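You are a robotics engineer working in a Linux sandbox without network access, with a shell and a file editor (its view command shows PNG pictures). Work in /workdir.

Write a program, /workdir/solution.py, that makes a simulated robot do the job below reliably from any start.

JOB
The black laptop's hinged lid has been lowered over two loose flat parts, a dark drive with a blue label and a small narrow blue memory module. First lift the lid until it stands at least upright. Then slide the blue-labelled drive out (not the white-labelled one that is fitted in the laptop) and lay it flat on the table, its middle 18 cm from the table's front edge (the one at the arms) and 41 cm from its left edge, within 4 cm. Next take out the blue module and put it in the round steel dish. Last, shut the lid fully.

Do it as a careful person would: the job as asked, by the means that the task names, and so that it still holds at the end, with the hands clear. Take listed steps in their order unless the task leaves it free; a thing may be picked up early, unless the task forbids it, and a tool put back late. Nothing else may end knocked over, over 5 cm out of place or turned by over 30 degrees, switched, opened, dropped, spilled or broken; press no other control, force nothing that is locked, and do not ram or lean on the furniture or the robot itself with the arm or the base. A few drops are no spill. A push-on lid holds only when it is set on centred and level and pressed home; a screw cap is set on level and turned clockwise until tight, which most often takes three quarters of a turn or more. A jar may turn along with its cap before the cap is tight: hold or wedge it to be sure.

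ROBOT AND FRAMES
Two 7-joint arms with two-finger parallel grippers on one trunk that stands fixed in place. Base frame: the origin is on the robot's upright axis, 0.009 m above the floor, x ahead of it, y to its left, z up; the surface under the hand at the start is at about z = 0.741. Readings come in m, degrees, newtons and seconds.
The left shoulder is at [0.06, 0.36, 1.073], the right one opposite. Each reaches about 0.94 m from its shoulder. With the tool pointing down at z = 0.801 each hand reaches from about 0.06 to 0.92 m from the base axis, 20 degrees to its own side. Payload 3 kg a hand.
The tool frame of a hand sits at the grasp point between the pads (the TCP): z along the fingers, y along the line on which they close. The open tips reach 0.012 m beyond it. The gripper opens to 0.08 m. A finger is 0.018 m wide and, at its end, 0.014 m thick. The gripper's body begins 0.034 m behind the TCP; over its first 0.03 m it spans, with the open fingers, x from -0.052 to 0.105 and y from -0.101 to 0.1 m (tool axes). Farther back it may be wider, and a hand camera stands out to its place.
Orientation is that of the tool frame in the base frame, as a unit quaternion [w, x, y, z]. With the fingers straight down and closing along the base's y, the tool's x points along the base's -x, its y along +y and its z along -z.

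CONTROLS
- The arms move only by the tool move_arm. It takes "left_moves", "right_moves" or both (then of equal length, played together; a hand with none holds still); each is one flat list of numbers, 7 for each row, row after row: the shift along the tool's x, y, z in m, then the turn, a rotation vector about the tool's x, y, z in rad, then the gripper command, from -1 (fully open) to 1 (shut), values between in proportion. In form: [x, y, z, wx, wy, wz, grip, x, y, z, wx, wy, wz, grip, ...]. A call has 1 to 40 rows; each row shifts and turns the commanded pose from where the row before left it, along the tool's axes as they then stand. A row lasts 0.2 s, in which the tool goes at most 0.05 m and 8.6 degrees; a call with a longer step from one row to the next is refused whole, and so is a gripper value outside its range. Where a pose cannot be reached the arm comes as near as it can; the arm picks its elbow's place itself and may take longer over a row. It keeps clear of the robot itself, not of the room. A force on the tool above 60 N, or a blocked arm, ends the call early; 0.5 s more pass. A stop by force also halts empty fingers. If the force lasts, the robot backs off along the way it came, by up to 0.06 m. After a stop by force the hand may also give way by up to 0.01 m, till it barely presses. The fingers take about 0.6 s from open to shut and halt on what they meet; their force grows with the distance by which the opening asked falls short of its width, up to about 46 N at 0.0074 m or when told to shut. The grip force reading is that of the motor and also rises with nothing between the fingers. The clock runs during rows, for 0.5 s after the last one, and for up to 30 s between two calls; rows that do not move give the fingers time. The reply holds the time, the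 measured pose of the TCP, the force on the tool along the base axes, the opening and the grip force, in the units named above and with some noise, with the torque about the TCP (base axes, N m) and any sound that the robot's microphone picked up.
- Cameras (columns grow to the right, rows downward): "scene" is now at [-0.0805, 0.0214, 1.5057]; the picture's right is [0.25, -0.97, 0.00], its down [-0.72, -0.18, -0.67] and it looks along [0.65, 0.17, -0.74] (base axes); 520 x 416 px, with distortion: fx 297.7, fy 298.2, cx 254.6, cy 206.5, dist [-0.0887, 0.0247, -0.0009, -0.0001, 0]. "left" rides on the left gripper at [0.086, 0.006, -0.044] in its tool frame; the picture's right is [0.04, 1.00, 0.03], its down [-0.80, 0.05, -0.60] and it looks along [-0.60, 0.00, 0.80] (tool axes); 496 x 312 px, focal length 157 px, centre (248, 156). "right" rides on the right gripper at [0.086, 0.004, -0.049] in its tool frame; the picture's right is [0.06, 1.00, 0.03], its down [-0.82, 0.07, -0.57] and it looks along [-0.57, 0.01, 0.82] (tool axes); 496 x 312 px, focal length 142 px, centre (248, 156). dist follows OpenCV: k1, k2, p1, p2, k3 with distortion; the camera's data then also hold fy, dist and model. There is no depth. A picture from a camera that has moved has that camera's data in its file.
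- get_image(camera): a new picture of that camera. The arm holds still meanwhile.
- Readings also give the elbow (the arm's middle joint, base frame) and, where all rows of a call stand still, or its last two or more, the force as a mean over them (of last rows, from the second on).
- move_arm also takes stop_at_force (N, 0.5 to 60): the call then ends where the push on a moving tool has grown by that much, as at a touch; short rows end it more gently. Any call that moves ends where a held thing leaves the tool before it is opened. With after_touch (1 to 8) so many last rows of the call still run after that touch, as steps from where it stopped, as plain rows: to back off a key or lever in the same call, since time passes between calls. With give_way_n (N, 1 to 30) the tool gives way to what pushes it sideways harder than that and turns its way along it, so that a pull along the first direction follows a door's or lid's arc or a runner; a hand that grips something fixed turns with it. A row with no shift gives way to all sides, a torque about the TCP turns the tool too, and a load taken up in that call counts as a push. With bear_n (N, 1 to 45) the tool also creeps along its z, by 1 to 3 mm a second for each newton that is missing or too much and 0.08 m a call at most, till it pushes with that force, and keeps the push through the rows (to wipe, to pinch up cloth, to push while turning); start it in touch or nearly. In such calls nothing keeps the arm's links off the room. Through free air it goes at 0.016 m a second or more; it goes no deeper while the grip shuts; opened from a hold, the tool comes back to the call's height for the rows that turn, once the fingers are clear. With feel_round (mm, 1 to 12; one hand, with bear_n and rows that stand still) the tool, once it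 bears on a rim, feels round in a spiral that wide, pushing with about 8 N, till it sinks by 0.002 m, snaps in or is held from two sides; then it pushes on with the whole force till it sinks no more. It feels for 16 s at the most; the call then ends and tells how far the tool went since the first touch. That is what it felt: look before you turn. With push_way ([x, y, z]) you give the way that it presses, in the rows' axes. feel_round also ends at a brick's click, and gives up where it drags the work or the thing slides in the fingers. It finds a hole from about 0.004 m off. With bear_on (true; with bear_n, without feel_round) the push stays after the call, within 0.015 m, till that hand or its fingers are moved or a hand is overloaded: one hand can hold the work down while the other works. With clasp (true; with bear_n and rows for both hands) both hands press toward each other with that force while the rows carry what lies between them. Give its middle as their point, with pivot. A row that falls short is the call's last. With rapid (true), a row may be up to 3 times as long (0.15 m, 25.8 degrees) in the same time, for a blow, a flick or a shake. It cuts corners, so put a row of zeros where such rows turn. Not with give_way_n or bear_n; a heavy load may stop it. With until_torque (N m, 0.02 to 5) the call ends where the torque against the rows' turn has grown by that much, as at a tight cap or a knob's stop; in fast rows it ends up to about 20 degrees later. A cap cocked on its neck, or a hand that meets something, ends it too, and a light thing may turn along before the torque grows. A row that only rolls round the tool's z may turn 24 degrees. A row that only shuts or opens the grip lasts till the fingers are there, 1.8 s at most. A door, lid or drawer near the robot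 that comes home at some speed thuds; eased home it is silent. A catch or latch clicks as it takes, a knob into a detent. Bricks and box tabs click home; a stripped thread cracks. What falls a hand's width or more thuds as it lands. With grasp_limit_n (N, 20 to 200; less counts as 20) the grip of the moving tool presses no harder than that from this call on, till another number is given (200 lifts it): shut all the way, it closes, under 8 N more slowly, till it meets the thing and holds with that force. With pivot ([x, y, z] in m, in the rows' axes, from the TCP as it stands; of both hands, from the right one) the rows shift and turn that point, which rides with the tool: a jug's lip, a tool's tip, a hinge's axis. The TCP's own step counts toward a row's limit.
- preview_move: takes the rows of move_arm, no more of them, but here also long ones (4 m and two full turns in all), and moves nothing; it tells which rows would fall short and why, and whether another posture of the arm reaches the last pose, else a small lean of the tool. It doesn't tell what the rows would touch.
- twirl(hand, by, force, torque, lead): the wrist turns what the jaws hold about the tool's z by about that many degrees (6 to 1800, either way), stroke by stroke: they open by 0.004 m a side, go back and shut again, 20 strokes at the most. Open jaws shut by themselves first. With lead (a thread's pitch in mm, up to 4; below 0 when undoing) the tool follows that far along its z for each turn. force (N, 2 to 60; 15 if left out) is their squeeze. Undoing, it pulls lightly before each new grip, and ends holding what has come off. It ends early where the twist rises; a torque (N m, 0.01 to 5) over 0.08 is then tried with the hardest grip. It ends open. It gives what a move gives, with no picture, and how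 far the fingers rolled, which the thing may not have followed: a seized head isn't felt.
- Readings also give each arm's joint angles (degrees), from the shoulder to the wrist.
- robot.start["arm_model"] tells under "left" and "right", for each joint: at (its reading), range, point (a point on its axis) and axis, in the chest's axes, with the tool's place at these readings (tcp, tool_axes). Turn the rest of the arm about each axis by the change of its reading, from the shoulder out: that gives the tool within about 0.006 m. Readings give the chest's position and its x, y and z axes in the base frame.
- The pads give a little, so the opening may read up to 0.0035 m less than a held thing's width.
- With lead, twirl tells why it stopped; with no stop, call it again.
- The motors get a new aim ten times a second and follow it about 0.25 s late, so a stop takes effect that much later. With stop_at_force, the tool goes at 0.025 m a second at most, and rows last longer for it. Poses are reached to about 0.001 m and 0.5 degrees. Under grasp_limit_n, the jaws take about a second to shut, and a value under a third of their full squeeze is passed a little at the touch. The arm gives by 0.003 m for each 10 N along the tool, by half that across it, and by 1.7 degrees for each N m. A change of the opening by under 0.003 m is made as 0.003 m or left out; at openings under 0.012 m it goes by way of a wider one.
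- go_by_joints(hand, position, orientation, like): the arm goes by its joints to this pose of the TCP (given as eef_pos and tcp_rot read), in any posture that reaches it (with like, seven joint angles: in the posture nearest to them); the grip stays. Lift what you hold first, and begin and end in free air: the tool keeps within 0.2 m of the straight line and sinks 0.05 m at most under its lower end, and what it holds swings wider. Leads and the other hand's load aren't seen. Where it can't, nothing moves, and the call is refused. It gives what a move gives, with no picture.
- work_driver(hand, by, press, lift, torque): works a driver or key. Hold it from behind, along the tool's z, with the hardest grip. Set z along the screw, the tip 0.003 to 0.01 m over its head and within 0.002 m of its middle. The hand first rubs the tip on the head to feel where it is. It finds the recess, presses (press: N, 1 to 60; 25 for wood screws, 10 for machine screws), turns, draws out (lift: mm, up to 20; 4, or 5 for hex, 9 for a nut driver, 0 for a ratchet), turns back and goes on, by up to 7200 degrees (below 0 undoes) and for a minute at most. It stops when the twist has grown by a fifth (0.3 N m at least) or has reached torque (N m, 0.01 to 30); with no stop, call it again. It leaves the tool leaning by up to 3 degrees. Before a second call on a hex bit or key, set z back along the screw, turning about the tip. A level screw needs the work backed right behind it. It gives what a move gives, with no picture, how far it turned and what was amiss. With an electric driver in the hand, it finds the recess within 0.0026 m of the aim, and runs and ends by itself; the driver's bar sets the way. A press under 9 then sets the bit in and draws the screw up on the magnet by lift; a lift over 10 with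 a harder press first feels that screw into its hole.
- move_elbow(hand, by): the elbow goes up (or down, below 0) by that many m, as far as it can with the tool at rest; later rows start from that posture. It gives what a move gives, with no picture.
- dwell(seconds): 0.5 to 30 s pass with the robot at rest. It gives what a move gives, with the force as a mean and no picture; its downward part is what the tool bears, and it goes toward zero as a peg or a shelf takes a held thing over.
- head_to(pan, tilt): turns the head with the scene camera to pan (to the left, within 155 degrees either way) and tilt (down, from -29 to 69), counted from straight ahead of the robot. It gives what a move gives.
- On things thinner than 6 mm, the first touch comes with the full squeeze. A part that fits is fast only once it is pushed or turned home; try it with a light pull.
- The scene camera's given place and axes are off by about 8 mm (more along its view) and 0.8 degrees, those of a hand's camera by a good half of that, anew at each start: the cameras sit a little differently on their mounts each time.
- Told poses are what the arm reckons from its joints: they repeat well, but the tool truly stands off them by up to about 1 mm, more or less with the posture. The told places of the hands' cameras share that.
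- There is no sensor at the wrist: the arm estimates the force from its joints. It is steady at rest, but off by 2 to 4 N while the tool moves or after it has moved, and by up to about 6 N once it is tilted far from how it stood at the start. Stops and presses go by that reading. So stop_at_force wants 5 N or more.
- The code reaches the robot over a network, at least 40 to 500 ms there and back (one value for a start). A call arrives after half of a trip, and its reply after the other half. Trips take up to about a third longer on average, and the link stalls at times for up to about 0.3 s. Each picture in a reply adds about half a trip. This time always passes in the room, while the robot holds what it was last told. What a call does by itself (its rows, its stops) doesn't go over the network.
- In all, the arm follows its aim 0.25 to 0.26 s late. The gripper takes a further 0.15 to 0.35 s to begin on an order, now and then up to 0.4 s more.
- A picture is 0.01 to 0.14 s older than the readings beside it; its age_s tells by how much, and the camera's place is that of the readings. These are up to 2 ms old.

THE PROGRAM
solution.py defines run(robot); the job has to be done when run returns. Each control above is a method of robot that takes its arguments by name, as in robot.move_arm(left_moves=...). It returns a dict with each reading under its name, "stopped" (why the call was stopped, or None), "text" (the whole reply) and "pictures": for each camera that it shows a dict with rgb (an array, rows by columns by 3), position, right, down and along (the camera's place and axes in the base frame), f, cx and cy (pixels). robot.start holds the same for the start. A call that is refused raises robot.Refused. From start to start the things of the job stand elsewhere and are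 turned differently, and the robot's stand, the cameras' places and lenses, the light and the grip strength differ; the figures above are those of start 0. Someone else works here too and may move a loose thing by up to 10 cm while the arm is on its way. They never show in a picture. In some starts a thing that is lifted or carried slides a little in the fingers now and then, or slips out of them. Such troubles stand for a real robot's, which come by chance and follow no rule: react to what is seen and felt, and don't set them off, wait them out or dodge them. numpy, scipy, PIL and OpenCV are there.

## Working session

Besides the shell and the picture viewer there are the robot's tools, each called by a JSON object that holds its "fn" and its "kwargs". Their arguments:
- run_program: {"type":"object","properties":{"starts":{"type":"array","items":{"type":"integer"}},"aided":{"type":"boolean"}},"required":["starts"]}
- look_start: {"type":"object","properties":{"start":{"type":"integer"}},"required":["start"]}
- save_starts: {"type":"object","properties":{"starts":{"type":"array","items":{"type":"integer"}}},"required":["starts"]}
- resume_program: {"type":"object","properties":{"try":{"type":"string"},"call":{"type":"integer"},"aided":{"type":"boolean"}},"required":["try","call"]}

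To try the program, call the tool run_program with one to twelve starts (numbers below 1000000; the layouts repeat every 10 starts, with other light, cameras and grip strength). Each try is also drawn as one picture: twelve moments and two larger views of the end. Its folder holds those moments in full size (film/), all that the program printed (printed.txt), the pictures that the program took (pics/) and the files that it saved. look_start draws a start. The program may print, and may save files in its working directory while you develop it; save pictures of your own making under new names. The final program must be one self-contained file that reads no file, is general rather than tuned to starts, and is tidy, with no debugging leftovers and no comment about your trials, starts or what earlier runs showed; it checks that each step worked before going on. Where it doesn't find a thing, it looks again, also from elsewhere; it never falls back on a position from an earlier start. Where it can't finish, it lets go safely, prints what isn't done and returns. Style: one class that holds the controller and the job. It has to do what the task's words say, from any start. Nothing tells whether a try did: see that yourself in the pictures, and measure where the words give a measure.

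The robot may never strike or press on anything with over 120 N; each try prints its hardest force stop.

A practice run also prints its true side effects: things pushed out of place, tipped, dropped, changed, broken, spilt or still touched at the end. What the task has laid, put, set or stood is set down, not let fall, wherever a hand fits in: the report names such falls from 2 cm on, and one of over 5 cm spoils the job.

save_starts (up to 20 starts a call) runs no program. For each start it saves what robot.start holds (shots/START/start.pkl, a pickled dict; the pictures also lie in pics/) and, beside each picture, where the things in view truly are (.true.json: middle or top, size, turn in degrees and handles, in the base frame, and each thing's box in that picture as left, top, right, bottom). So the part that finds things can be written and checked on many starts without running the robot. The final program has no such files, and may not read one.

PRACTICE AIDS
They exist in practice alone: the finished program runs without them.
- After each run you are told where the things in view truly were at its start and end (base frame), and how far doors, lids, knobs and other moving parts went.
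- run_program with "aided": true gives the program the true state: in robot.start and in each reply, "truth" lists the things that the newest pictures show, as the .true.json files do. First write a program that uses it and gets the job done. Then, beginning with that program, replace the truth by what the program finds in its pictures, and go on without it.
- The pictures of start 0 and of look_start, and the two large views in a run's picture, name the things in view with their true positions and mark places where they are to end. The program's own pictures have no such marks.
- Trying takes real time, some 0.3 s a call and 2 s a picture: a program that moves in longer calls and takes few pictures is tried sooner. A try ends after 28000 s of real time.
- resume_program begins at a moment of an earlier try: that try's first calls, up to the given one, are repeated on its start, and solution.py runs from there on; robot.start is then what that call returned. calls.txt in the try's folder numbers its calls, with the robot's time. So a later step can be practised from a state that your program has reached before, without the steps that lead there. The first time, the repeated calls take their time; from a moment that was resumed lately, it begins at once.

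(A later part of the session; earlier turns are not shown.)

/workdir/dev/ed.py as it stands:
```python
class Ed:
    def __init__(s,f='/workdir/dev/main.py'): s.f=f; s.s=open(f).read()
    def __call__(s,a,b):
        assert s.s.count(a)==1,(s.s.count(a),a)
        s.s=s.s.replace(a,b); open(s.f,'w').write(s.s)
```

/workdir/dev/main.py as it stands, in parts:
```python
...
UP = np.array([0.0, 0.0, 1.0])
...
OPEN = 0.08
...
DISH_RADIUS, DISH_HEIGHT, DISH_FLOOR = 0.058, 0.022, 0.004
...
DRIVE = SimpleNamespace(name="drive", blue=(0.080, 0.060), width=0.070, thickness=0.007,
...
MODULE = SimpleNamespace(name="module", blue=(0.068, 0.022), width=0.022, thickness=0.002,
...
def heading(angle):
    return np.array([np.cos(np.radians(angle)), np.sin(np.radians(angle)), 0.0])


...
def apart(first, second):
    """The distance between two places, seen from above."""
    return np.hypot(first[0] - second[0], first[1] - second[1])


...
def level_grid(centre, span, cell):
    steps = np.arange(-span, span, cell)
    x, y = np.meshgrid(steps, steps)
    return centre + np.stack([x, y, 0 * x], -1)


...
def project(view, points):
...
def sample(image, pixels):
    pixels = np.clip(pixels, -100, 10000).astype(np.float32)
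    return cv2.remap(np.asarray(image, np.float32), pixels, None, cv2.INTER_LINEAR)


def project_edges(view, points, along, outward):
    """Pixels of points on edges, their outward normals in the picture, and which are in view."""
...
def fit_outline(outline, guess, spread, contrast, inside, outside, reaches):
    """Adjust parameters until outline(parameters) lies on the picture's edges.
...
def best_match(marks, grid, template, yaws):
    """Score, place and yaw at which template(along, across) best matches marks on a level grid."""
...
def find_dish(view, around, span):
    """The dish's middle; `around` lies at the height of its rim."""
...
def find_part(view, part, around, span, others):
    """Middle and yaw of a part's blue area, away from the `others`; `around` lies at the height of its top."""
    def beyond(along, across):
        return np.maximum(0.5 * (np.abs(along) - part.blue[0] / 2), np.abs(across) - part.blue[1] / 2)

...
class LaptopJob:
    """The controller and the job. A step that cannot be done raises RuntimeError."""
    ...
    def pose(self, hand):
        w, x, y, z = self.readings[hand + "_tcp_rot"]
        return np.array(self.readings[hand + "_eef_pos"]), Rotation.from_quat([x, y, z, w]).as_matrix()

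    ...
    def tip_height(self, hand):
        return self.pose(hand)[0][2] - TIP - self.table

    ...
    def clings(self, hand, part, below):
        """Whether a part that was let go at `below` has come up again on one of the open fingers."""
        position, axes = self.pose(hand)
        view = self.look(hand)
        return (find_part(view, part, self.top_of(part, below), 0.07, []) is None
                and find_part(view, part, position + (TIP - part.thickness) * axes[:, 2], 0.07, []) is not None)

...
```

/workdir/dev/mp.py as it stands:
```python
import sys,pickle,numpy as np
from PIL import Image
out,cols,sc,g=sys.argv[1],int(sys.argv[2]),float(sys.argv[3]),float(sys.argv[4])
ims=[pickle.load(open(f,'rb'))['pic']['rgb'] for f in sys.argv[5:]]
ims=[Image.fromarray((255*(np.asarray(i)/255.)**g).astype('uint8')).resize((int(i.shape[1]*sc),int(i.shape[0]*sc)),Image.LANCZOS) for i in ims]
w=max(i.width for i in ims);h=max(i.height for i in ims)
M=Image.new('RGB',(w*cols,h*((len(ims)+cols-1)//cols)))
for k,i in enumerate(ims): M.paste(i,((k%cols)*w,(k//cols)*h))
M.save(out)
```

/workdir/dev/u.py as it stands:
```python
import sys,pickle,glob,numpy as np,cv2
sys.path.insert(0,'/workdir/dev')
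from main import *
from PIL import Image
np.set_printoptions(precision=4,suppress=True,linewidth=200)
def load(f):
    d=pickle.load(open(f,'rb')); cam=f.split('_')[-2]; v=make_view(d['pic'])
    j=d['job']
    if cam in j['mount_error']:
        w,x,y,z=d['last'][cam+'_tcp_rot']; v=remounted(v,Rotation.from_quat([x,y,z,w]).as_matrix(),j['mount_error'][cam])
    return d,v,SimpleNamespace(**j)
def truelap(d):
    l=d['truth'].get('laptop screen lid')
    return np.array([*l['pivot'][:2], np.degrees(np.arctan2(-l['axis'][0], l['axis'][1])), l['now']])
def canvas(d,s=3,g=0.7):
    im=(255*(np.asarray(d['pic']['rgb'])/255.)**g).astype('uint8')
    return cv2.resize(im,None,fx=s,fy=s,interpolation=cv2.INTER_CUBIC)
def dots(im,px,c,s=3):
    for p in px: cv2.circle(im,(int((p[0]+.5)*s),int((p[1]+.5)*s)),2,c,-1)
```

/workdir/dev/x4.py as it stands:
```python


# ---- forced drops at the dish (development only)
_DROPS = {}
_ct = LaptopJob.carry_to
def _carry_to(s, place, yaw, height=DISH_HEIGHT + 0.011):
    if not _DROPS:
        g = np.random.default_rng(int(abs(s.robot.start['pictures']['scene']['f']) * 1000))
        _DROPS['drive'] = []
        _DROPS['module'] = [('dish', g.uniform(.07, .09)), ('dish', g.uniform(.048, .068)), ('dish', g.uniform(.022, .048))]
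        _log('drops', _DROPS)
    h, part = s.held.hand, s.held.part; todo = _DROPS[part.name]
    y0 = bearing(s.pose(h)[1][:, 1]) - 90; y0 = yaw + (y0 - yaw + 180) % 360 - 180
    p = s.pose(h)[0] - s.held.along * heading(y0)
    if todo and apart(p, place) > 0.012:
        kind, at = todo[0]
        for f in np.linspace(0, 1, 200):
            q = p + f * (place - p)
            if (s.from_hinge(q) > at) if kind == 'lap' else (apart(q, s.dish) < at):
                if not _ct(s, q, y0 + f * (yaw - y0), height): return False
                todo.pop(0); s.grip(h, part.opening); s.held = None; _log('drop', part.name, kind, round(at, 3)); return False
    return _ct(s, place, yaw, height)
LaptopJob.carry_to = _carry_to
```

```bash
cd /workdir; cat > /tmp/e5.py <<'EOF'
import sys; sys.path.insert(0,'/workdir/dev')
from ed import Ed
e=Ed()
a=e.s.index('    grid = level_grid(around, span, 0.002)\n    steel'); b=e.s.index('def find_part(')
e(e.s[a:b],'''    def rim(circle):
        outward = np.array([heading(angle) for angle in range(0, 360, 6)])
        return project_edges(view, np.r_[circle[:2], around[2]] + circle[2] * outward, np.cross(UP, outward), outward)

    grid = level_grid(around, span, 0.002)
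    steel = np.where(view.wood, -1.0, (view.r > 0.22 * view.white) & (view.blueness < 0.1))
    score, middle, _ = best_match(sample(steel, project(view, grid)), grid, template, [0])
    circle, on_edge, _ = fit_outline(rim, np.r_[middle[:2], DISH_RADIUS], np.array([0.01, 0.01, 0.001]),
                                     100 * view.redness, ~view.wood, view.wood, (10, 3))
    if score < 0.85 or on_edge.mean() < 0.35 or abs(circle[2] / DISH_RADIUS - 1) > 0.1:
        return None
    return np.r_[circle[:2], around[2]]


''')
e('grid - other, axis=2) < 0.045]','grid - other, axis=2) < 0.06]')
a=e.s.index('        patch = level_grid(middle, 0.07, 0.0005)'); b=e.s.index('        blue[np.linalg.norm(grid - middle')
e(e.s[a:b],'''        patch = level_grid(middle, 0.07, 0.0005)
        blueness = ndimage.grey_opening(sample(view.blueness, project(view, patch)), 4)
        near = blueness * (gap(patch, middle, yaw) < 0.009)
        areas = [patch[near > least] for least in (0.2, 0.15, 0.1, 0.06) if near.max() > least]
        best = min(map(enclosing_rectangle, areas), key=misfit, default=None)
        if best is not None and misfit(best) < 0.3:
            found = np.r_[best[0], around[2]], best[2]
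            border = np.abs(gap(patch, *found) - 0.007) < 0.002
            if np.mean(blueness[border] > 0.1) < 0.15:                  # not just a piece of something larger
                return found
''')
e('''    def misfit(rectangle):''','''    def gap(points, middle, yaw):
        return beyond((points - middle) @ heading(yaw), (points - middle) @ heading(yaw + 90))

    def misfit(rectangle):''')
e('for way in (0, -90, 90, 180)]','for way in (180, 0, -90, 90)]')
e('''        self.held.along *= 2 / 3                    # neither the fingers nor the part's far end may meet the dish's wall
''','''        self.held.along *= 2 / 3                    # keeps both the fingers and the far end off the dish's wall
''')
EOF
python /tmp/e5.py; cd dev; cat > tf.py <<'EOF'
# false positives of the detectors on every saved hand picture, with no mask
from u import *
from multiprocessing import Pool
def one(f):
    d,v,j=load(f); T=d['truth']; out=[]
    if 'steel screw dish' in T:
        c=np.array(T['steel screw dish']['centre']); r=find_dish(v,np.r_[c[:2],j.table+DISH_HEIGHT],0.3)
        if r is None and 'scene' in f: out.append('scene dish None')
        if r is not None and apart(r,c)>0.03: out.append(f'dish {r} {c}')
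    if 'scene' in f or not j.seen_at or 'solid state drive' not in T: return f,out
    c=np.array(T['solid state drive']['centre'])
    for part,nm,cc in ((MODULE,'blue memory module',c),(DRIVE,'solid state drive',np.array(j.dish))):
        if nm not in T: continue
        r=find_part(v,part,np.r_[cc[:2],j.table+0.009],0.22,[])
        if r is not None and apart(r[0],T[nm]['centre'])>0.04 and not j.held: out.append(f"{part.name} {r[0]} true {T[nm]['centre']} drive {c} cam {v.place.round(2)}")
    return f,out
if __name__=='__main__':
    fs=sorted(f for r in sys.argv[1:] for f in glob.glob(r+'/p*_x.pkl'))
    cv2.setNumThreads(1)
    with Pool() as p:
        for f,o in p.map(one,fs,20):
            if o: print(f[8:-6],*o)
    print(len(fs))
EOF
time OMP_NUM_THREADS=1 timeout 550 python tf.py ../runs/024_* ../runs/020_* | tail -40
```

```text
020_start48/p10_right module [ 0.6984 -0.0578  0.7555] true [0.773, 0.097, 0.755] drive [ 0.486 -0.079  0.75 ] cam [ 0.4  -0.09  0.88]
020_start48/p16_left drive [0.468  0.2497 0.7555] true [0.486, -0.079, 0.75] drive [ 0.486 -0.079  0.75 ] cam [0.37 0.23 0.88]
020_start51/p17_left module [ 0.4807 -0.0265  0.7583] true [0.468, 0.139, 0.75] drive [ 0.457 -0.056  0.752] cam [0.37 0.13 0.86]
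020_start51/p19_left module [ 0.4789 -0.03    0.7583] true [0.458, 0.146, 0.75] drive [ 0.457 -0.056  0.752] cam [0.37 0.15 0.86]
024_start62/p153_left module [ 0.4938 -0.0403  0.7587] true [0.418, 0.234, 0.754] drive [ 0.48  -0.079  0.753] cam [0.4  0.24 0.91]
024_start63/p36_left module [ 0.4969 -0.048   0.757 ] true [0.574, 0.105, 0.749] drive [ 0.471 -0.077  0.751] cam [0.48 0.12 0.86]
024_start63/p76_right module [ 0.6747 -0.6518  0.757 ] true [0.499, -0.441, 0.756] drive [ 0.491 -0.471  0.751] cam [ 0.44 -0.47  0.92]
024_start68/p23_left module [ 0.5172 -0.0462  0.7561] true [0.488, 0.204, 0.748] drive [ 0.49  -0.077  0.75 ] cam [0.46 0.2  0.9 ]
024_start70/p20_left module [0.4502 0.0372 0.7508] true [0.311, 0.232, 0.746] drive [0.451 0.017 0.744] cam [0.34 0.22 0.9 ]
024_start71/p19_left module [ 0.4557 -0.0248  0.7586] true [0.354, 0.209, 0.765] drive [ 0.459 -0.052  0.752] cam [0.33 0.2  0.92]
024_start71/p21_left drive [0.3154 0.238  0.7586] true [0.459, -0.052, 0.752] drive [ 0.459 -0.052  0.752] cam [0.25 0.24 0.88]
024_start71/p22_left module [ 0.4547 -0.024   0.7586] true [0.312, 0.224, 0.754] drive [ 0.459 -0.052  0.752] cam [0.3  0.21 0.92]
024_start71/p28_left module [ 0.4547 -0.0205  0.7586] true [0.312, 0.224, 0.754] drive [ 0.459 -0.052  0.752] cam [0.29 0.21 0.92]
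024_start75/p14_left module [ 0.4929 -0.0141  0.761 ] true [0.516, 0.101, 0.766] drive [ 0.454 -0.025  0.755] cam [0.5  0.09 0.91]
024_start75/p15_left module [ 0.4904 -0.0177  0.761 ] true [0.516, 0.101, 0.766] drive [ 0.454 -0.025  0.755] cam [0.49 0.09 0.91]
024_start79/p09_right module [ 0.704  -0.1369  0.7521] true [0.792, 0.019, 0.751] drive [ 0.666 -0.143  0.754] cam [ 0.57 -0.16  0.88]
024_start79/p10_right module [ 0.7059 -0.1369  0.7521] true [0.792, 0.019, 0.751] drive [ 0.666 -0.143  0.754] cam [ 0.58 -0.15  0.86]
024_start79/p29_left module [ 0.4494 -0.1129  0.7521] true [0.499, 0.137, 0.824] drive [ 0.482 -0.129  0.746] cam [0.46 0.25 0.88] drive [0.5311 0.0408 0.7521] true [0.482, -0.129, 0.746] drive [ 0.482 -0.129  0.746] cam [0.46 0.25 0.88]
024_start79/p30_left module [ 0.4495 -0.1125  0.7521] true [0.5, 0.135, 0.748] drive [ 0.482 -0.129  0.746] cam [0.46 0.25 0.88]
654
real	1m34.358s
user	2m53.221s
sys	0m3.983s
```

```bash
cd /workdir/dev; cat > tf2.py <<'EOF'
from u import *
from multiprocessing import Pool
def stats(v,part,r):
    patch=level_grid(r[0],0.07,0.0005); px=project(v,patch); b=ndimage.grey_opening(sample(v.blueness,px),4)
    al,ac=(patch-r[0])@heading(r[1]),(patch-r[0])@heading(r[1]+90)
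    g=np.maximum(0.5*(abs(al)-part.blue[0]/2),abs(ac)-part.blue[1]/2)
    inv=sample(np.ones_like(v.r),px)>.5
    return np.mean(b[g<0]>.1),b[g<0].max(),inv[abs(g-.003)<.001].mean(),apart(v.place,r[0])/(v.place[2]-r[0][2])
def one(f):
    d,v,j=load(f); T=d['truth']; out=[]
    if 'scene' in f or j.laptop is None or j.held or 'solid state drive' not in T: return []
    c=np.array(T['solid state drive']['centre'])
    for part,nm,cc in ((MODULE,'blue memory module',c),(DRIVE,'solid state drive',np.array(j.dish))):
        if nm not in T: continue
        t=np.array(T[nm]['centre'])
        if t[2]>j.table+.03 or t[2]<j.table-.01: continue
        for ar in (np.r_[cc[:2],j.table+0.009], t+part.thickness/2*UP):
            if apart(ar,v.place)>0.33 or v.place[2]>j.table+.23: continue
            r=find_part(v,part,ar,0.22,[])
            if r is not None: out.append((f[8:-6],part.name,apart(r[0],t)<0.04,*stats(v,part,r)))
    return out
if __name__=='__main__':
    fs=sorted(f for r in sys.argv[1:] for f in glob.glob(r+'/p*_x.pkl'))
    cv2.setNumThreads(1)
    with Pool() as p: R=sum(p.map(one,fs,20),[])
    for nm in ('module','drive'):
        A=np.array([r[3:] for r in R if r[1]==nm and r[2]]); print(nm,len(A)); print(np.percentile(A,[0,1,5,50,99,100],axis=0).T.round(2))
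        for r in R:
            if r[1]==nm and not r[2]: print('  ',r[0],np.round(r[3:],2))
EOF
time OMP_NUM_THREADS=1 timeout 570 python tf2.py ../runs/024_* ../runs/020_* ../runs/01[789]_* | uniq | tail -70
```

```text
module 458
[[0.08 0.12 0.18 0.43 0.68 0.69]
 [0.15 0.17 0.23 0.33 0.45 0.48]
 [0.55 0.62 0.72 1.   1.   1.  ]
 [0.09 0.09 0.16 0.9  2.81 3.48]]
   017_start34/p14_left [0.65 0.42 0.75 1.91]
   017_start38/p05_right [0.65 0.34 1.   0.77]
   017_start40/p12_left [0.36 0.38 1.   3.11]
   019_start40/p11_left [0.37 0.38 1.   3.11]
   020_start48/p05_right [0.79 0.34 1.   0.75]
   020_start48/p05_right [0.84 0.34 1.   0.77]
   020_start48/p10_right [0.   0.1  1.   2.44]
   020_start51/p17_left [0.35 0.27 0.67 1.89]
   020_start51/p17_left [0.38 0.27 0.73 1.89]
   020_start51/p19_left [0.46 0.28 0.95 2.05]
   024_start62/p47_left [0.72 0.31 0.62 1.56]
   024_start63/p36_left [0.42 0.3  0.79 1.63]
   024_start63/p36_left [0.47 0.3  0.8  1.64]
   024_start63/p76_right [0.16 0.18 1.   1.84]
   024_start68/p05_right [0.69 0.37 1.   0.77]
   024_start68/p23_left [0.36 0.32 0.69 1.74]
   024_start70/p20_left [0.9  0.34 0.83 1.49]
   024_start70/p20_left [0.9  0.34 0.91 1.49]
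   024_start71/p18_left [0.86 0.37 0.72 1.64]
   024_start71/p19_left [0.73 0.39 0.61 1.62]
   024_start71/p19_left [0.74 0.39 0.61 1.62]
   024_start71/p22_left [0.71 0.38 0.59 1.76]
   024_start71/p28_left [0.52 0.42 0.56 1.81]
   024_start75/p14_left [0.37 0.32 0.67 0.74]
   024_start75/p14_left [0.35 0.32 0.66 0.74]
   024_start75/p15_left [0.46 0.32 0.91 0.77]
   024_start75/p15_left [0.43 0.32 0.89 0.77]
   024_start79/p09_right [0.76 0.35 1.   1.06]
   024_start79/p10_right [0.75 0.31 1.   1.24]
drive 624
[[0.32 0.51 0.72 0.91 0.99 1.  ]
 [0.25 0.28 0.3  0.35 0.45 0.46]
 [0.47 0.52 0.65 1.   1.   1.  ]
 [0.05 0.05 0.19 0.89 2.35 3.62]]
   017_start34/p14_left [0.07 0.36 1.   0.84]
   017_start34/p19_left [0.05 0.33 1.   0.89]
   017_start38/p14_left [0.11 0.35 1.   0.85]
   017_start38/p19_left [0.12 0.35 1.   0.92]
   017_start42/p14_left [0.07 0.29 1.   0.83]
   019_start39/p17_left [0.15 0.24 1.   0.89]
   019_start42/p16_left [0.07 0.29 1.   0.8 ]
   019_start42/p22_left [0.06 0.26 1.   0.88]
   019_start50/p17_left [0.13 0.34 1.   0.85]
   019_start50/p17_left [0.13 0.34 1.   0.84]
   019_start50/p23_left [0.11 0.33 1.   0.85]
   019_start52/p16_left [0.05 0.29 1.   0.93]
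   019_start59/p05_right [0.07 0.21 1.   0.71]
   020_start48/p16_left [0.1  0.34 1.   0.78]
   024_start71/p21_left [0.2  0.33 1.   0.51]
   024_start79/p29_left [0.33 0.35 1.   1.78]
real	2m47.869s
user	5m8.527s
sys	0m7.934s
```

```bash
cd /workdir; cat > /tmp/e6.py <<'EOF'
import sys; sys.path.insert(0,'/workdir/dev')
from ed import Ed
e=Ed()
e('''        if best is not None and misfit(best) < 0.3:
            found = np.r_[best[0], around[2]], best[2]
            border = np.abs(gap(patch, *found) - 0.007) < 0.002
            if np.mean(blueness[border] > 0.1) < 0.15:                  # not just a piece of something larger
                return found
''','''        if best is not None and misfit(best) < 0.3:
            found = np.r_[best[0], around[2]], best[2]
            inside, border = gap(patch, *found) < 0, np.abs(gap(patch, *found) - 0.007) < 0.002
            seen_not_blue = (blueness < 0.1) & (sample(np.ones_like(view.r), project(view, patch)) > 0.5)
            if np.mean(blueness[inside] > 0.1) > part.blue_share and np.mean(seen_not_blue[border]) > 0.8:
                return found
''')
e('''    for other in others:
''','''    blue[np.linalg.norm(grid - view.place, axis=2) > 2.3 * (view.place[2] - around[2])] = 0     # seen too flatly
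    for other in others:
''')
a=e.s.index('# blue: size of'); b=e.s.index('# The job.')
e(e.s[a:b],'''# blue, blue_share: size of the blue area, and how much of it is blue at the least;
# seat: height of what the part lies on in the laptop;
# lowest: how far down the finger tips may go there without taking hold of what is fitted below;
# release: the opening with which it is let go, small enough for the fingers not to wedge in the dish.
DRIVE = SimpleNamespace(name="drive", blue=(0.080, 0.060), blue_share=0.35, width=0.070, thickness=0.007,
                        seat=0.010, lowest=0.0112, opening=OPEN, release=OPEN, squeeze=40, within=0.02)
MODULE = SimpleNamespace(name="module", blue=(0.068, 0.022), blue_share=0.06, width=0.022, thickness=0.002,
                         seat=0.007, lowest=0.0, opening=0.036, release=0.03, squeeze=25, within=0.021)

''')
EOF
python /tmp/e6.py; cd dev; cat tp.py | head -30;  python tp.py ../runs/01[3-9]_* ../runs/020_* 2>&1 | grep -o "runs/[^ ]*\|[dm][0-9]*:None\|[dm][0-9]*:-\?[0-9][0-9]\+,[^ ]*" | tr '\n' ' ' | sed 's/runs/\nruns/g' | grep ":"; awk '/see p27/{f=1} f' ../runs/024_start79/log.txt | head -34 | cut -c1-150;  python mp.py m.png 3 1.2 0.8 ../runs/024_start79/p{29,30,31}_*pkl ../runs/023_start68/p{30,31,32}_*pkl
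```

```text
from u import *
import re,main
for r in sys.argv[1:]:
    o=[]
    for l in open(r+'/log.txt'):
        m=re.match(r'see p(\d+) (\w+)',l)
        if not m: continue
        f=glob.glob(f'{r}/p{int(m[1]):02d}_*')[0]; d,v,j=load(f)
        J=LaptopJob.__new__(LaptopJob); vars(J).update(vars(j)); J.look=lambda h:v
        part=DRIVE if m[2]=='drive' else MODULE
        t=d['truth'].get({'drive': 'solid state drive', 'module': 'blue memory module'}[m[2]])
        h=f.split('_')[-2]
        g=J.see_part(h,part,np.array(d['last'][h+'_eef_pos']),0.22)
        o.append(f'{m[2][0]}{m[1]}:'+('None' if g is None else '%.0f,%.0f,%.0f'%(1e3*(g[0]-t['centre'])@heading(g[1]),1e3*(g[0]-t['centre'])@heading(g[1]+90),(g[1]-t['yaw']+45)%90-45) if t else 'ok'))
    print(r,*o)
runs/013_start21 m18:None m19:None m20:None m21:None m22:None m26:None m27:None m28:None m29:None m30:None 
runs/013_start24 m17:None m18:None m19:None m20:None m28:None m29:None m30:None m31:None 
runs/014_start21 m17:None m18:None m19:None m20:None m21:None 
runs/017_start36 m15:None m16:None m17:None m18:None m19:None m20:None m21:None m22:None m23:None m24:None m25:None m26:None m27:None m28:None m29:None m30:None m31:None 
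runs/017_start39 d10:None d11:None 
runs/020_start44 m16:None 
see p27 module (array([0.5184, 0.1151, 0.7564]), 127.5) [[0.518, 0.119, 0.758], 131.0, 17] dish [0.5071 0.1396]
   truedish [[0.502, 0.139, 0.754], 114.0, 0]
 t276.9 l p[0.518  0.1153 0.8534] tip98.3 F[-0.6, -0.6, 0.1] w0.038  
lean_to_reach left 0 tip98.3 [-0.6, -0.6, 0.1] 0.038
 t279.2 l p[0.5043 0.1337 0.7813] tip26.2 F[-1.9, -1.3, -0.4] w0.035  
 t283.0 l p[0.5038 0.1339 0.7623] tip7.2 F[0.0, 0.1, 0.0] w0.035 stop_at_force  
 t285.2 l p[0.5037 0.1339 0.7623] tip7.2 F[0.0, 0.2, 0.1] w0.0212 grasp_limit_n  
pick left True tip7.2 [0.0, 0.2, 0.1] 0.0212
 t286.2 l p[0.5034 0.1333 0.7879] tip32.8 F[-0.8, -0.3, -1.1] w0.0212  
 t287.2 l p[0.5009 0.1542 0.788 ] tip32.9 F[-0.3, -0.6, -1.0] w0.0212  
 t288.2 l p[0.4946 0.1568 0.7879] tip32.8 F[0.1, -0.4, -0.7] w0.0212  
carry left True tip32.8 [0.1, -0.4, -0.7] 0.0212
 t293.7 l p[0.4943 0.1563 0.7623] tip7.2 F[-0.1, -0.8, -0.2] w0.0212 stop_at_force TOUCH 
 t294.9 l p[0.4943 0.1563 0.7623] tip7.2 F[0.7, -0.4, -0.4] w0.0212 stop_at_force TOUCH 
 t295.7 l p[0.4945 0.1564 0.7635] tip8.4 F[0.1, -0.5, -0.9] w0.0212  
 t297.5 l p[0.4945 0.1564 0.7635] tip8.4 F[0.1, -0.4, -0.9] w0.03  
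 t298.9 l p[0.4944 0.1567 0.8276] tip72.5 F[-0.3, -0.1, -1.5] w0.03  
clings
 t300.4 l p[0.4944 0.1562 0.7741] tip19.0 F[-0.7, -1.2, -0.4] w0.03  
 t304.0 l p[0.4942 0.1567 0.7591] tip4.0 F[0.0, 0.5, 1.2] w0.0302 stop_at_force TOUCH 
 t305.1 l p[0.4942 0.1568 0.7591] tip4.0 F[-0.7, 0.2, 0.4] w0.03 stop_at_force TOUCH 
 t306.7 l p[0.4948 0.1565 0.7648] tip9.7 F[-1.6, -0.1, 0.2] w0.03  
 t308.1 l p[0.4948 0.1566 0.8277] tip72.6 F[-0.9, 0.4, -0.4] w0.03  
 t309.1 l p[0.4948 0.1563 0.8254] tip70.3 F[-0.8, 0.4, 0.3] w0.03  
 t312.1 l p[0.5554 0.1511 0.8435] tip88.4 F[-0.9, -1.4, 0.7] w0.0796  
see p31 module (array([0.4998, 0.134 , 0.7491]), 112.6) [[0.5, 0.135, 0.748], 113.0, 0] dish [0.5011 0.1396]
   truedish [[0.502, 0.139, 0.754], 114.0, 0]
 t315.6 l p[0.6654 0.2039 1.0127] tip257.6 F[-0.5, -1.9, -1.3] w0.0796  
inspect p32 left [  0.8876  -0.0316   9.8088 100.1706] err [-4.4  3.4  0.6 -1.2] share 0.82
 t322.3 r p[ 0.6452 -0.0737  0.7998] tip44.7 F[0.6, 2.0, -1.8] w0.08  
confirm p33 True err [ 0.2 -0.5 -0.3 -1.2] share 0.8
 t324.6 r p[ 0.7275 -0.061   0.7694] tip14.3 F[-1.1, 0.7, -1.2] w0.0164  
 t327.3 r p[ 0.7278 -0.0609  0.7613] tip6.2 F[0.3, -0.7, 0.1] w0.0164 stop_at_force TOUCH 
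 t328.9 r p[ 0.7278 -0.0609  0.7612] tip6.1 F[0.4, -1.3, 0.3] w0.0164 stop_at_force TOUCH 
```

View /workdir/dev/m.png

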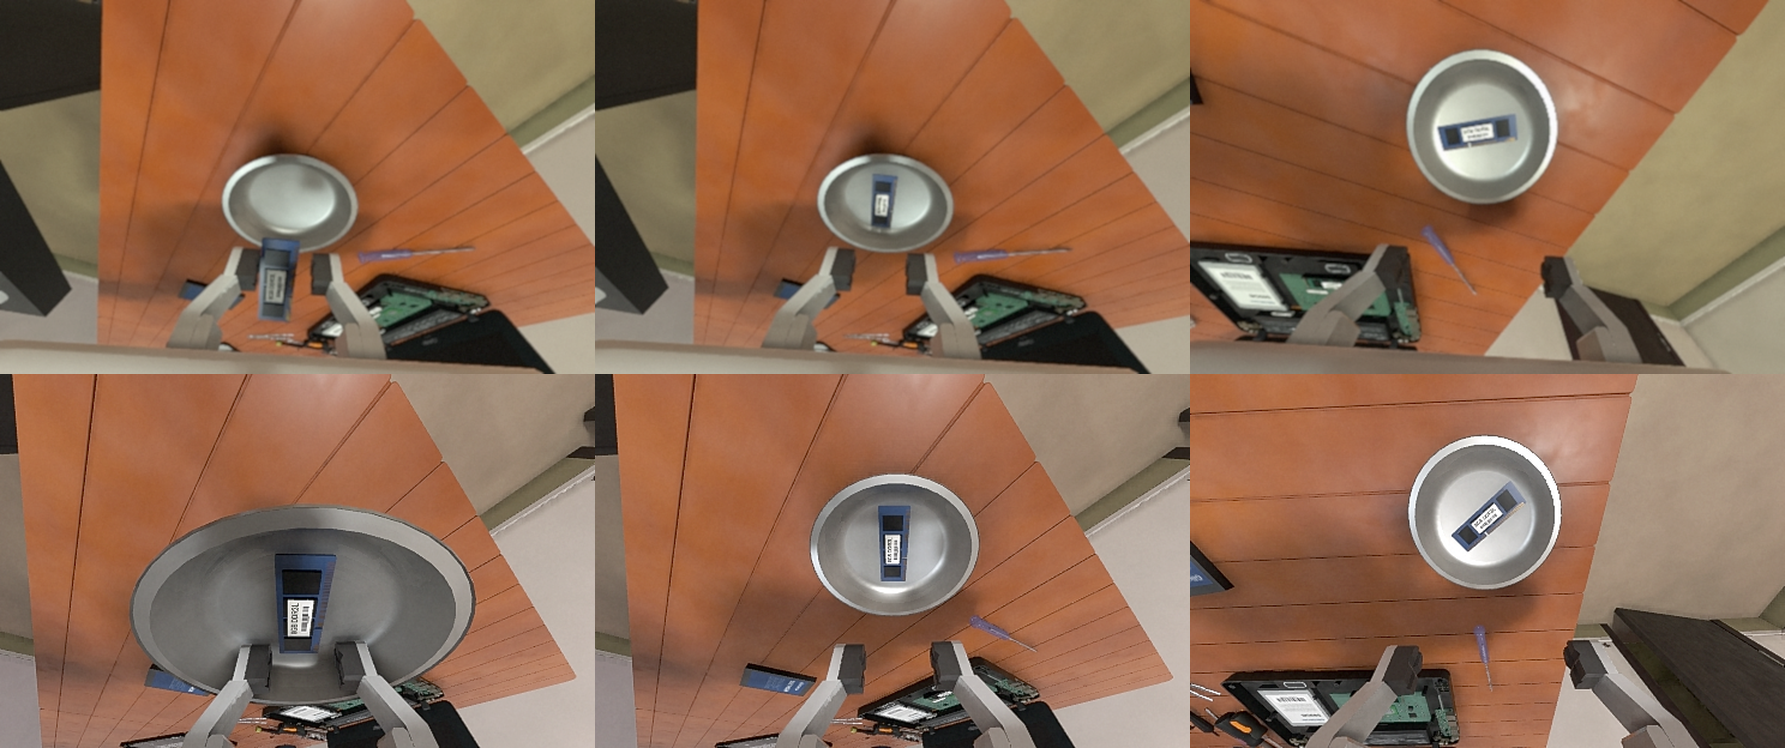

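```bash
cd /workdir; cat > /tmp/e7.py <<'EOF'
import sys; sys.path.insert(0,'/workdir/dev')
from ed import Ed
e=Ed()
e('''    blue[np.linalg.norm(grid - view.place, axis=2) > 2.3 * (view.place[2] - around[2])] = 0     # seen too flatly
''','''    blue[np.linalg.norm(grid - view.place, axis=2) > 0.31] = 0          # too far off to be told from other things
''')
EOF
python /tmp/e7.py; cd dev; cat > tc.py <<'EOF'
from u import *
import re
for r in sys.argv[1:]:
    L=open(r+'/log.txt').read().split('\n'); n=None; part=None
    for l in L:
        m=re.match(r'see p(\d+) (\w+)',l)
        if m: n=int(m[1]); part=DRIVE if m[2]=='drive' else MODULE
        if l.startswith('clings'):
            for k in range(n+1,n+4):
                f=glob.glob(f'{r}/p{k:02d}_*')[0]; d,v,j=load(f); h=f.split('_')[-2]
                J=LaptopJob.__new__(LaptopJob); vars(J).update(vars(j)); J.look=lambda h:v; J.readings=d['last']
                print(f,part.name,round(J.tip_height(h),3),bool(j.held),J.clings(h,part,J.pose(h)[0]))
EOF
python tc.py $(grep -l "^clings" ../runs/*/log.txt | xargs -n1 dirname); cd ..; cat dev/main.py dev/hook.py dev/x4.py > solution.py; python -c "import solution"; awk 'length>120{print FILENAME": "FNR}' dev/main.py
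```

```text
../runs/023_start68/p29_left_x.pkl module 0.033 True False
../runs/023_start68/p30_left_x.pkl module 0.069 False True
../runs/023_start68/p31_left_x.pkl module 0.07 False False
../runs/024_start79/p28_left_x.pkl module 0.033 True True
../runs/024_start79/p29_left_x.pkl module 0.073 False True
../runs/024_start79/p30_left_x.pkl module 0.073 False False
```

{"fn": "run_program", "kwargs": {"starts": [63,62,70,73,74,77], "aided": true}}

```text
start 63: the program ran to its end; ended at 378 s after 217 calls; force stops 0; side effects: none; picture: runs/025_start63/film.png
truly, at the start (base frame, m): laptop screen lid middle [0.778, 0.003, 0.794], turned to 15.0 degrees (shut 0.0, open 130.0); solid state drive middle [0.714, -0.069, 0.762], turned 38.0 degrees; table front strip top [0.4, -0.374, 0.748], turned -93.0 degrees; steel screw dish middle [0.456, 0.103, 0.759], turned -63.0 degrees; tweezer leaf middle [0.626, -0.222, 0.753], turned to -0.0 degrees (shut 0.0, open 3.0); steel tweezers middle [0.626, -0.216, 0.749], turned 88.0 degrees; clear purple screwdriver middle [0.68, 0.202, 0.753], turned 19.0 degrees; yellow-capped precision screwdriver middle [0.72, -0.291, 0.753], turned 27.0 degrees
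truly, at the end (base frame, m): laptop screen lid middle [0.768, 0.001, 0.769], turned to -0.0 degrees (shut 0.0, open 130.0); solid state drive middle [0.472, -0.078, 0.751], turned -74.0 degrees; table front strip top [0.4, -0.374, 0.748], turned -93.0 degrees; blue memory module middle [0.473, 0.103, 0.753], turned 176.0 degrees; steel screw dish middle [0.465, 0.105, 0.759], turned -64.0 degrees; old laptop keyboard middle [0.609, -0.575, 0.751], turned -147.0 degrees; tweezer leaf middle [0.626, -0.222, 0.753], turned to -0.0 degrees (shut 0.0, open 3.0); steel tweezers middle [0.626, -0.216, 0.749], turned 88.0 degrees; laptop top case middle [0.614, -0.58, 0.752], turned -147.0 degrees; clear purple screwdriver middle [0.68, 0.202, 0.753], turned 19.0 degrees; yellow-capped precision screwdriver middle [0.72, -0.291, 0.753], turned 27.0 degrees
truly, parts that move: laptop screen lid turns from 0 (shut) to 130 (open) degrees: 15 at the start, -0 to 100.8 on the way, -0 at the end; tweezer leaf turns from 0 (shut) to 3 (open) degrees: -0 at the start, -0 to -0 on the way, -0 at the end; silver foil tape turns from 0 (shut) to 150 (open) degrees: -0 at the start, -0 to -0 on the way, -0 at the end
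Done: the drive lies on the table, the module is in the dish and the lid is shut.

start 62: the program ran to its end; ended at 369 s after 178 calls; force stops 0; side effects: none; picture: runs/025_start62/film.png
truly, at the start (base frame, m): laptop screen lid middle [0.789, -0.01, 0.795], turned to 15.0 degrees (shut 0.0, open 130.0); solid state drive middle [0.769, -0.082, 0.762], turned 87.0 degrees; table front strip top [0.388, -0.373, 0.749], turned -97.0 degrees; steel screw dish middle [0.501, 0.232, 0.76], turned -104.0 degrees; clear purple screwdriver middle [0.771, 0.209, 0.754], turned -9.0 degrees; left laptop speaker middle [0.703, 0.048, 0.756], turned -88.0 degrees; green socket board middle [0.82, 0.126, 0.758], turned -88.0 degrees; memory module middle [0.743, 0.029, 0.757], turned -88.0 degrees; tweezer leaf middle [0.622, -0.33, 0.754], turned to -0.0 degrees (shut 0.0, open 3.0); steel tweezers middle [0.623, -0.324, 0.75], turned 81.0 degrees; opened laptop middle [0.785, -0.01, 0.756], turned -88.0 degrees
truly, at the end (base frame, m): laptop screen lid middle [0.785, -0.01, 0.77], turned to -0.0 degrees (shut 0.0, open 130.0); solid state drive middle [0.479, -0.081, 0.753], turned 87.0 degrees; table front strip top [0.388, -0.373, 0.749], turned -97.0 degrees; blue memory module middle [0.553, 0.233, 0.754], turned 120.0 degrees; steel screw dish middle [0.551, 0.242, 0.76], turned -103.0 degrees; tweezer leaf middle [0.622, -0.33, 0.754], turned to -0.0 degrees (shut 0.0, open 3.0); steel tweezers middle [0.623, -0.324, 0.75], turned 81.0 degrees; old laptop keyboard middle [0.573, -0.588, 0.752], turned -94.0 degrees; laptop top case middle [0.58, -0.588, 0.753], turned -94.0 degrees; silver foil tape middle [0.604, -0.612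, 0.755], turned to -0.0 degrees (shut 0.0, open 150.0); keyboard ribbon fold middle [0.655, -0.582, 0.765], turned to -1.6 degrees (shut 0.0, open 80.0); keyboard ribbon end middle [0.67, -0.581, 0.771], turned to -0.0 degrees (shut 0.0, open 80.0)
truly, parts that move: laptop screen lid turns from 0 (shut) to 130 (open) degrees: 15 at the start, -0 to 101.7 on the way, -0 at the end; tweezer leaf turns from 0 (shut) to 3 (open) degrees: -0 at the start, -0 to -0 on the way, -0 at the end; silver foil tape turns from 0 (shut) to 150 (open) degrees: -0 at the start, -0 to -0 on the way, -0 at the end; keyboard ribbon fold turns from 0 (shut) to 80 (open) degrees: -1.6 at the start, -1.6 to -1.6 on the way, -1.6 at the end; keyboard ribbon end turns from 0 (shut) to 80 (open) degrees: -0 at the start, -0 to -0 on the way, -0 at the end
Done: the drive lies on the table, the module is in the dish and the lid is shut.

start 70: the program ran to its end; ended at 377 s after 180 calls; force stops 0; side effects: none; picture: runs/025_start70/film.png
truly, at the start (base frame, m): laptop screen lid middle [0.736, 0.161, 0.787], turned to 15.0 degrees (shut 0.0, open 130.0); solid state drive middle [0.745, 0.078, 0.755], turned 166.0 degrees; table front strip top [0.43, -0.286, 0.741], turned -83.0 degrees; steel screw dish middle [0.31, 0.231, 0.752], turned -64.0 degrees; clear purple screwdriver middle [0.658, 0.37, 0.746], turned 61.0 degrees; tweezer leaf middle [0.63, -0.122, 0.746], turned to -0.0 degrees (shut 0.0, open 3.0); green socket board middle [0.694, 0.295, 0.75], turned -58.0 degrees; steel tweezers middle [0.633, -0.118, 0.742], turned 52.0 degrees; yellow-capped precision screwdriver middle [0.709, -0.161, 0.746], turned 30.0 degrees; left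 laptop speaker middle [0.633, 0.168, 0.748], turned -58.0 degrees; memory module middle [0.677, 0.172, 0.748], turned -58.0 degrees; slim pink screwdriver middle [0.732, -0.105, 0.745], turned -164.0 degrees; long black and orange screwdriver middle [0.806, -0.038, 0.749], turned 9.0 degrees; thick black screwdriver middle [0.804, -0.056, 0.751], turned 13.0 degrees; right laptop speaker middle [0.69, 0.062, 0.748], turned -58.0 degrees
truly, at the end (base frame, m): laptop screen lid middle [0.727, 0.158, 0.762], turned to -0.0 degrees (shut 0.0, open 130.0); solid state drive middle [0.451, 0.017, 0.744], turned -89.0 degrees; table front strip top [0.43, -0.286, 0.741], turned -83.0 degrees; blue memory module middle [0.314, 0.23, 0.746], turned 156.0 degrees; steel screw dish middle [0.311, 0.232, 0.752], turned -63.0 degrees; clear purple screwdriver middle [0.658, 0.37, 0.746], turned 61.0 degrees; old laptop keyboard middle [0.675, -0.446, 0.744], turned -29.0 degrees; laptop top case middle [0.677, -0.439, 0.745], turned -29.0 degrees; keyboard ribbon fold middle [0.703, -0.369, 0.757], turned to -1.6 degrees (shut 0.0, open 80.0); keyboard ribbon end middle [0.708, -0.355, 0.763], turned to -0.0 degrees (shut 0.0, open 80.0); green socket board middle [0.686, 0.292, 0.75], turned -57.0 degrees; silver foil tape middle [0.709, -0.428, 0.747], turned to -0.0 degrees (shut 0.0, open 150.0)
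truly, parts that move: laptop screen lid turns from 0 (shut) to 130 (open) degrees: 15 at the start, -0 to 98.3 on the way, -0 at the end; tweezer leaf turns from 0 (shut) to 3 (open) degrees: -0 at the start, -0 to -0 on the way, -0 at the end; keyboard ribbon fold turns from 0 (shut) to 80 (open) degrees: -1.6 at the start, -1.6 to -1.6 on the way, -1.6 at the end; keyboard ribbon end turns from 0 (shut) to 80 (open) degrees: -0 at the start, -0 to -0 on the way, -0 at the end; silver foil tape turns from 0 (shut) to 150 (open) degrees: -0 at the start, -0 to -0 on the way, -0 at the end; keyboard ribbon root turns from 0 (shut) to 80 (open) degrees: -1.8 at the start, -1.8 to -1.8 on the way, -1.8 at the end
Done: the drive lies on the table, the module is in the dish and the lid is shut.

start 73: the program ran to its end; ended at 447 s after 245 calls; force stops 0; side effects: none; picture: runs/025_start73/film.png
truly, at the start (base frame, m): laptop screen lid middle [0.778, 0.003, 0.794], turned to 15.0 degrees (shut 0.0, open 130.0); solid state drive middle [0.714, -0.069, 0.762], turned 38.0 degrees; table front strip top [0.4, -0.374, 0.748], turned -93.0 degrees; steel screw dish middle [0.456, 0.103, 0.759], turned -63.0 degrees; clear purple screwdriver middle [0.68, 0.202, 0.753], turned 19.0 degrees; tweezer leaf middle [0.626, -0.222, 0.753], turned to -0.0 degrees (shut 0.0, open 3.0); steel tweezers middle [0.626, -0.217, 0.749], turned 88.0 degrees; yellow-capped precision screwdriver middle [0.72, -0.291, 0.753], turned 27.0 degrees; left laptop speaker middle [0.714, 0.084, 0.755], turned -106.0 degrees; long black and orange screwdriver middle [0.813, -0.192, 0.756], turned -1.0 degrees; thick black screwdriver middle [0.807, -0.209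, 0.758], turned 3.0 degrees
truly, at the end (base frame, m): laptop screen lid middle [0.769, 0.002, 0.769], turned to -0.0 degrees (shut 0.0, open 130.0); solid state drive middle [0.473, -0.078, 0.751], turned -74.0 degrees; table front strip top [0.4, -0.374, 0.748], turned -93.0 degrees; blue memory module middle [0.481, 0.113, 0.753], turned 178.0 degrees; steel screw dish middle [0.471, 0.114, 0.759], turned -67.0 degrees; old laptop keyboard middle [0.609, -0.575, 0.751], turned -147.0 degrees; tweezer leaf middle [0.626, -0.222, 0.753], turned to -0.0 degrees (shut 0.0, open 3.0); steel tweezers middle [0.626, -0.217, 0.749], turned 88.0 degrees; laptop top case middle [0.613, -0.581, 0.752], turned -147.0 degrees; silver foil tape middle [0.609, -0.614, 0.754], turned to -0.0 degrees (shut 0.0, open 150.0); clear purple screwdriver middle [0.68, 0.202, 0.753], turned 19.0 degrees; yellow-capped precision screwdriver middle [0.72, -0.291, 0.753], turned 27.0 degrees
truly, parts that move: laptop screen lid turns from 0 (shut) to 130 (open) degrees: 15 at the start, -0 to 101.3 on the way, -0 at the end; tweezer leaf turns from 0 (shut) to 3 (open) degrees: -0 at the start, -0 to -0 on the way, -0 at the end; silver foil tape turns from 0 (shut) to 150 (open) degrees: -0 at the start, -0 to -0 on the way, -0 at the end
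Done: the drive lies on the table, the module is in the dish and the lid is shut.

start 74: the program ran to its end; ended at 434 s after 266 calls; force stops 0; side effects: blue memory module was let fall 3 cm into its place; picture: runs/025_start74/film.png
truly, at the start (base frame, m): laptop screen lid middle [0.739, -0.011, 0.794], turned to 15.0 degrees (shut 0.0, open 130.0); solid state drive middle [0.715, -0.096, 0.762], turned 65.0 degrees; table front strip top [0.396, -0.412, 0.748], turned -91.0 degrees; steel screw dish middle [0.459, 0.146, 0.76], turned -21.0 degrees; clear purple screwdriver middle [0.656, 0.215, 0.754], turned 12.0 degrees; green socket board middle [0.748, 0.128, 0.758], turned -79.0 degrees; left laptop speaker middle [0.646, 0.032, 0.755], turned -79.0 degrees; tweezer leaf middle [0.646, -0.28, 0.753], turned to -0.0 degrees (shut 0.0, open 3.0); memory module middle [0.688, 0.02, 0.756], turned -79.0 degrees; steel tweezers middle [0.649, -0.276, 0.749], turned 46.0 degrees; yellow-capped precision screwdriver middle [0.699, -0.328, 0.754], turned 37.0 degrees; opened laptop middle [0.735, -0.012, 0.755], turned -79.0 degrees; right laptop speaker middle [0.661, -0.087, 0.755], turned -79.0 degrees
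truly, at the end (base frame, m): laptop screen lid middle [0.849, 0.002, 0.862], turned to 97.2 degrees (shut 0.0, open 130.0); solid state drive middle [0.457, -0.11, 0.752], turned 88.0 degrees; table front strip top [0.396, -0.412, 0.748], turned -91.0 degrees; blue memory module middle [0.499, 0.098, 0.75], turned -179.0 degrees; steel screw dish middle [0.36, 0.143, 0.76], turned -21.0 degrees; tweezer leaf middle [0.646, -0.28, 0.753], turned to -0.0 degrees (shut 0.0, open 3.0); steel tweezers middle [0.649, -0.276, 0.749], turned 46.0 degrees; old laptop keyboard middle [0.615, -0.597, 0.752], turned -81.0 degrees; clear purple screwdriver middle [0.656, 0.215, 0.754], turned 12.0 degrees; yellow-capped precision screwdriver middle [0.699, -0.328, 0.754], turned 37.0 degrees; laptop top case middle [0.622, -0.595, 0.753], turned -81.0 degrees
truly, parts that move: laptop screen lid turns from 0 (shut) to 130 (open) degrees: 15 at the start, 14.4 to 97.2 on the way, 97.2 at the end; tweezer leaf turns from 0 (shut) to 3 (open) degrees: -0 at the start, -0 to -0 on the way, -0 at the end; keyboard ribbon fold turns from 0 (shut) to 80 (open) degrees: -1.6 at the start, -1.6 to -1.6 on the way, -1.6 at the end; silver foil tape turns from 0 (shut) to 150 (open) degrees: -0 at the start, -0 to -0 on the way, -0 at the end; keyboard ribbon end turns from 0 (shut) to 80 (open) degrees: -0 at the start, -0 to -0 on the way, -0 at the end
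Stopped: the module could not be brought to its place. Not done: put the module in the dish; shut the lid; check that both parts still lie in their places; draw the hands back.

start 77: the program ran to its end; ended at 317 s after 179 calls; force stops 0; side effects: none; picture: runs/025_start77/film.png
truly, at the start (base frame, m): laptop screen lid middle [0.785, 0.051, 0.795], turned to 15.0 degrees (shut 0.0, open 130.0); solid state drive middle [0.761, -0.022, 0.762], turned -167.0 degrees; table front strip top [0.434, -0.339, 0.749], turned -90.0 degrees; steel screw dish middle [0.486, 0.148, 0.76], turned 171.0 degrees; clear purple screwdriver middle [0.675, 0.286, 0.754], turned 12.0 degrees; tweezer leaf middle [0.643, -0.182, 0.754], turned to -0.0 degrees (shut 0.0, open 3.0); steel tweezers middle [0.647, -0.178, 0.75], turned 44.0 degrees; right laptop speaker middle [0.693, -0.008, 0.756], turned -91.0 degrees; long black and orange screwdriver middle [0.838, -0.139, 0.757], turned 2.0 degrees; left laptop speaker middle [0.702, 0.112, 0.756], turned -91.0 degrees; yellow-capped precision screwdriver middle [0.804, -0.219, 0.754], turned 1.0 degrees; thick black screwdriver middle [0.833, -0.156, 0.759], turned 6.0 degrees
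truly, at the end (base frame, m): laptop screen lid middle [0.779, 0.052, 0.77], turned to -0.0 degrees (shut 0.0, open 130.0); solid state drive middle [0.495, -0.041, 0.752], turned 97.0 degrees; table front strip top [0.434, -0.339, 0.749], turned -90.0 degrees; blue memory module middle [0.472, 0.148, 0.754], turned -2.0 degrees; steel screw dish middle [0.481, 0.148, 0.76], turned 168.0 degrees; old laptop keyboard middle [0.647, -0.522, 0.752], turned -66.0 degrees; clear purple screwdriver middle [0.675, 0.286, 0.754], turned 12.0 degrees; laptop top case middle [0.653, -0.518, 0.753], turned -66.0 degrees
truly, parts that move: laptop screen lid turns from 0 (shut) to 130 (open) degrees: 15 at the start, -0 to 102.1 on the way, -0 at the end; tweezer leaf turns from 0 (shut) to 3 (open) degrees: -0 at the start, -0 to -0 on the way, -0 at the end; silver foil tape turns from 0 (shut) to 150 (open) degrees: -0 at the start, -0 to -0 on the way, -0 at the end; keyboard ribbon fold turns from 0 (shut) to 80 (open) degrees: -1.6 at the start, -1.6 to -1.6 on the way, -1.6 at the end; keyboard ribbon end turns from 0 (shut) to 80 (open) degrees: -0 at the start, -0 to -0 on the way, -0 at the end
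Done: the drive lies on the table, the module is in the dish and the lid is shut.
```

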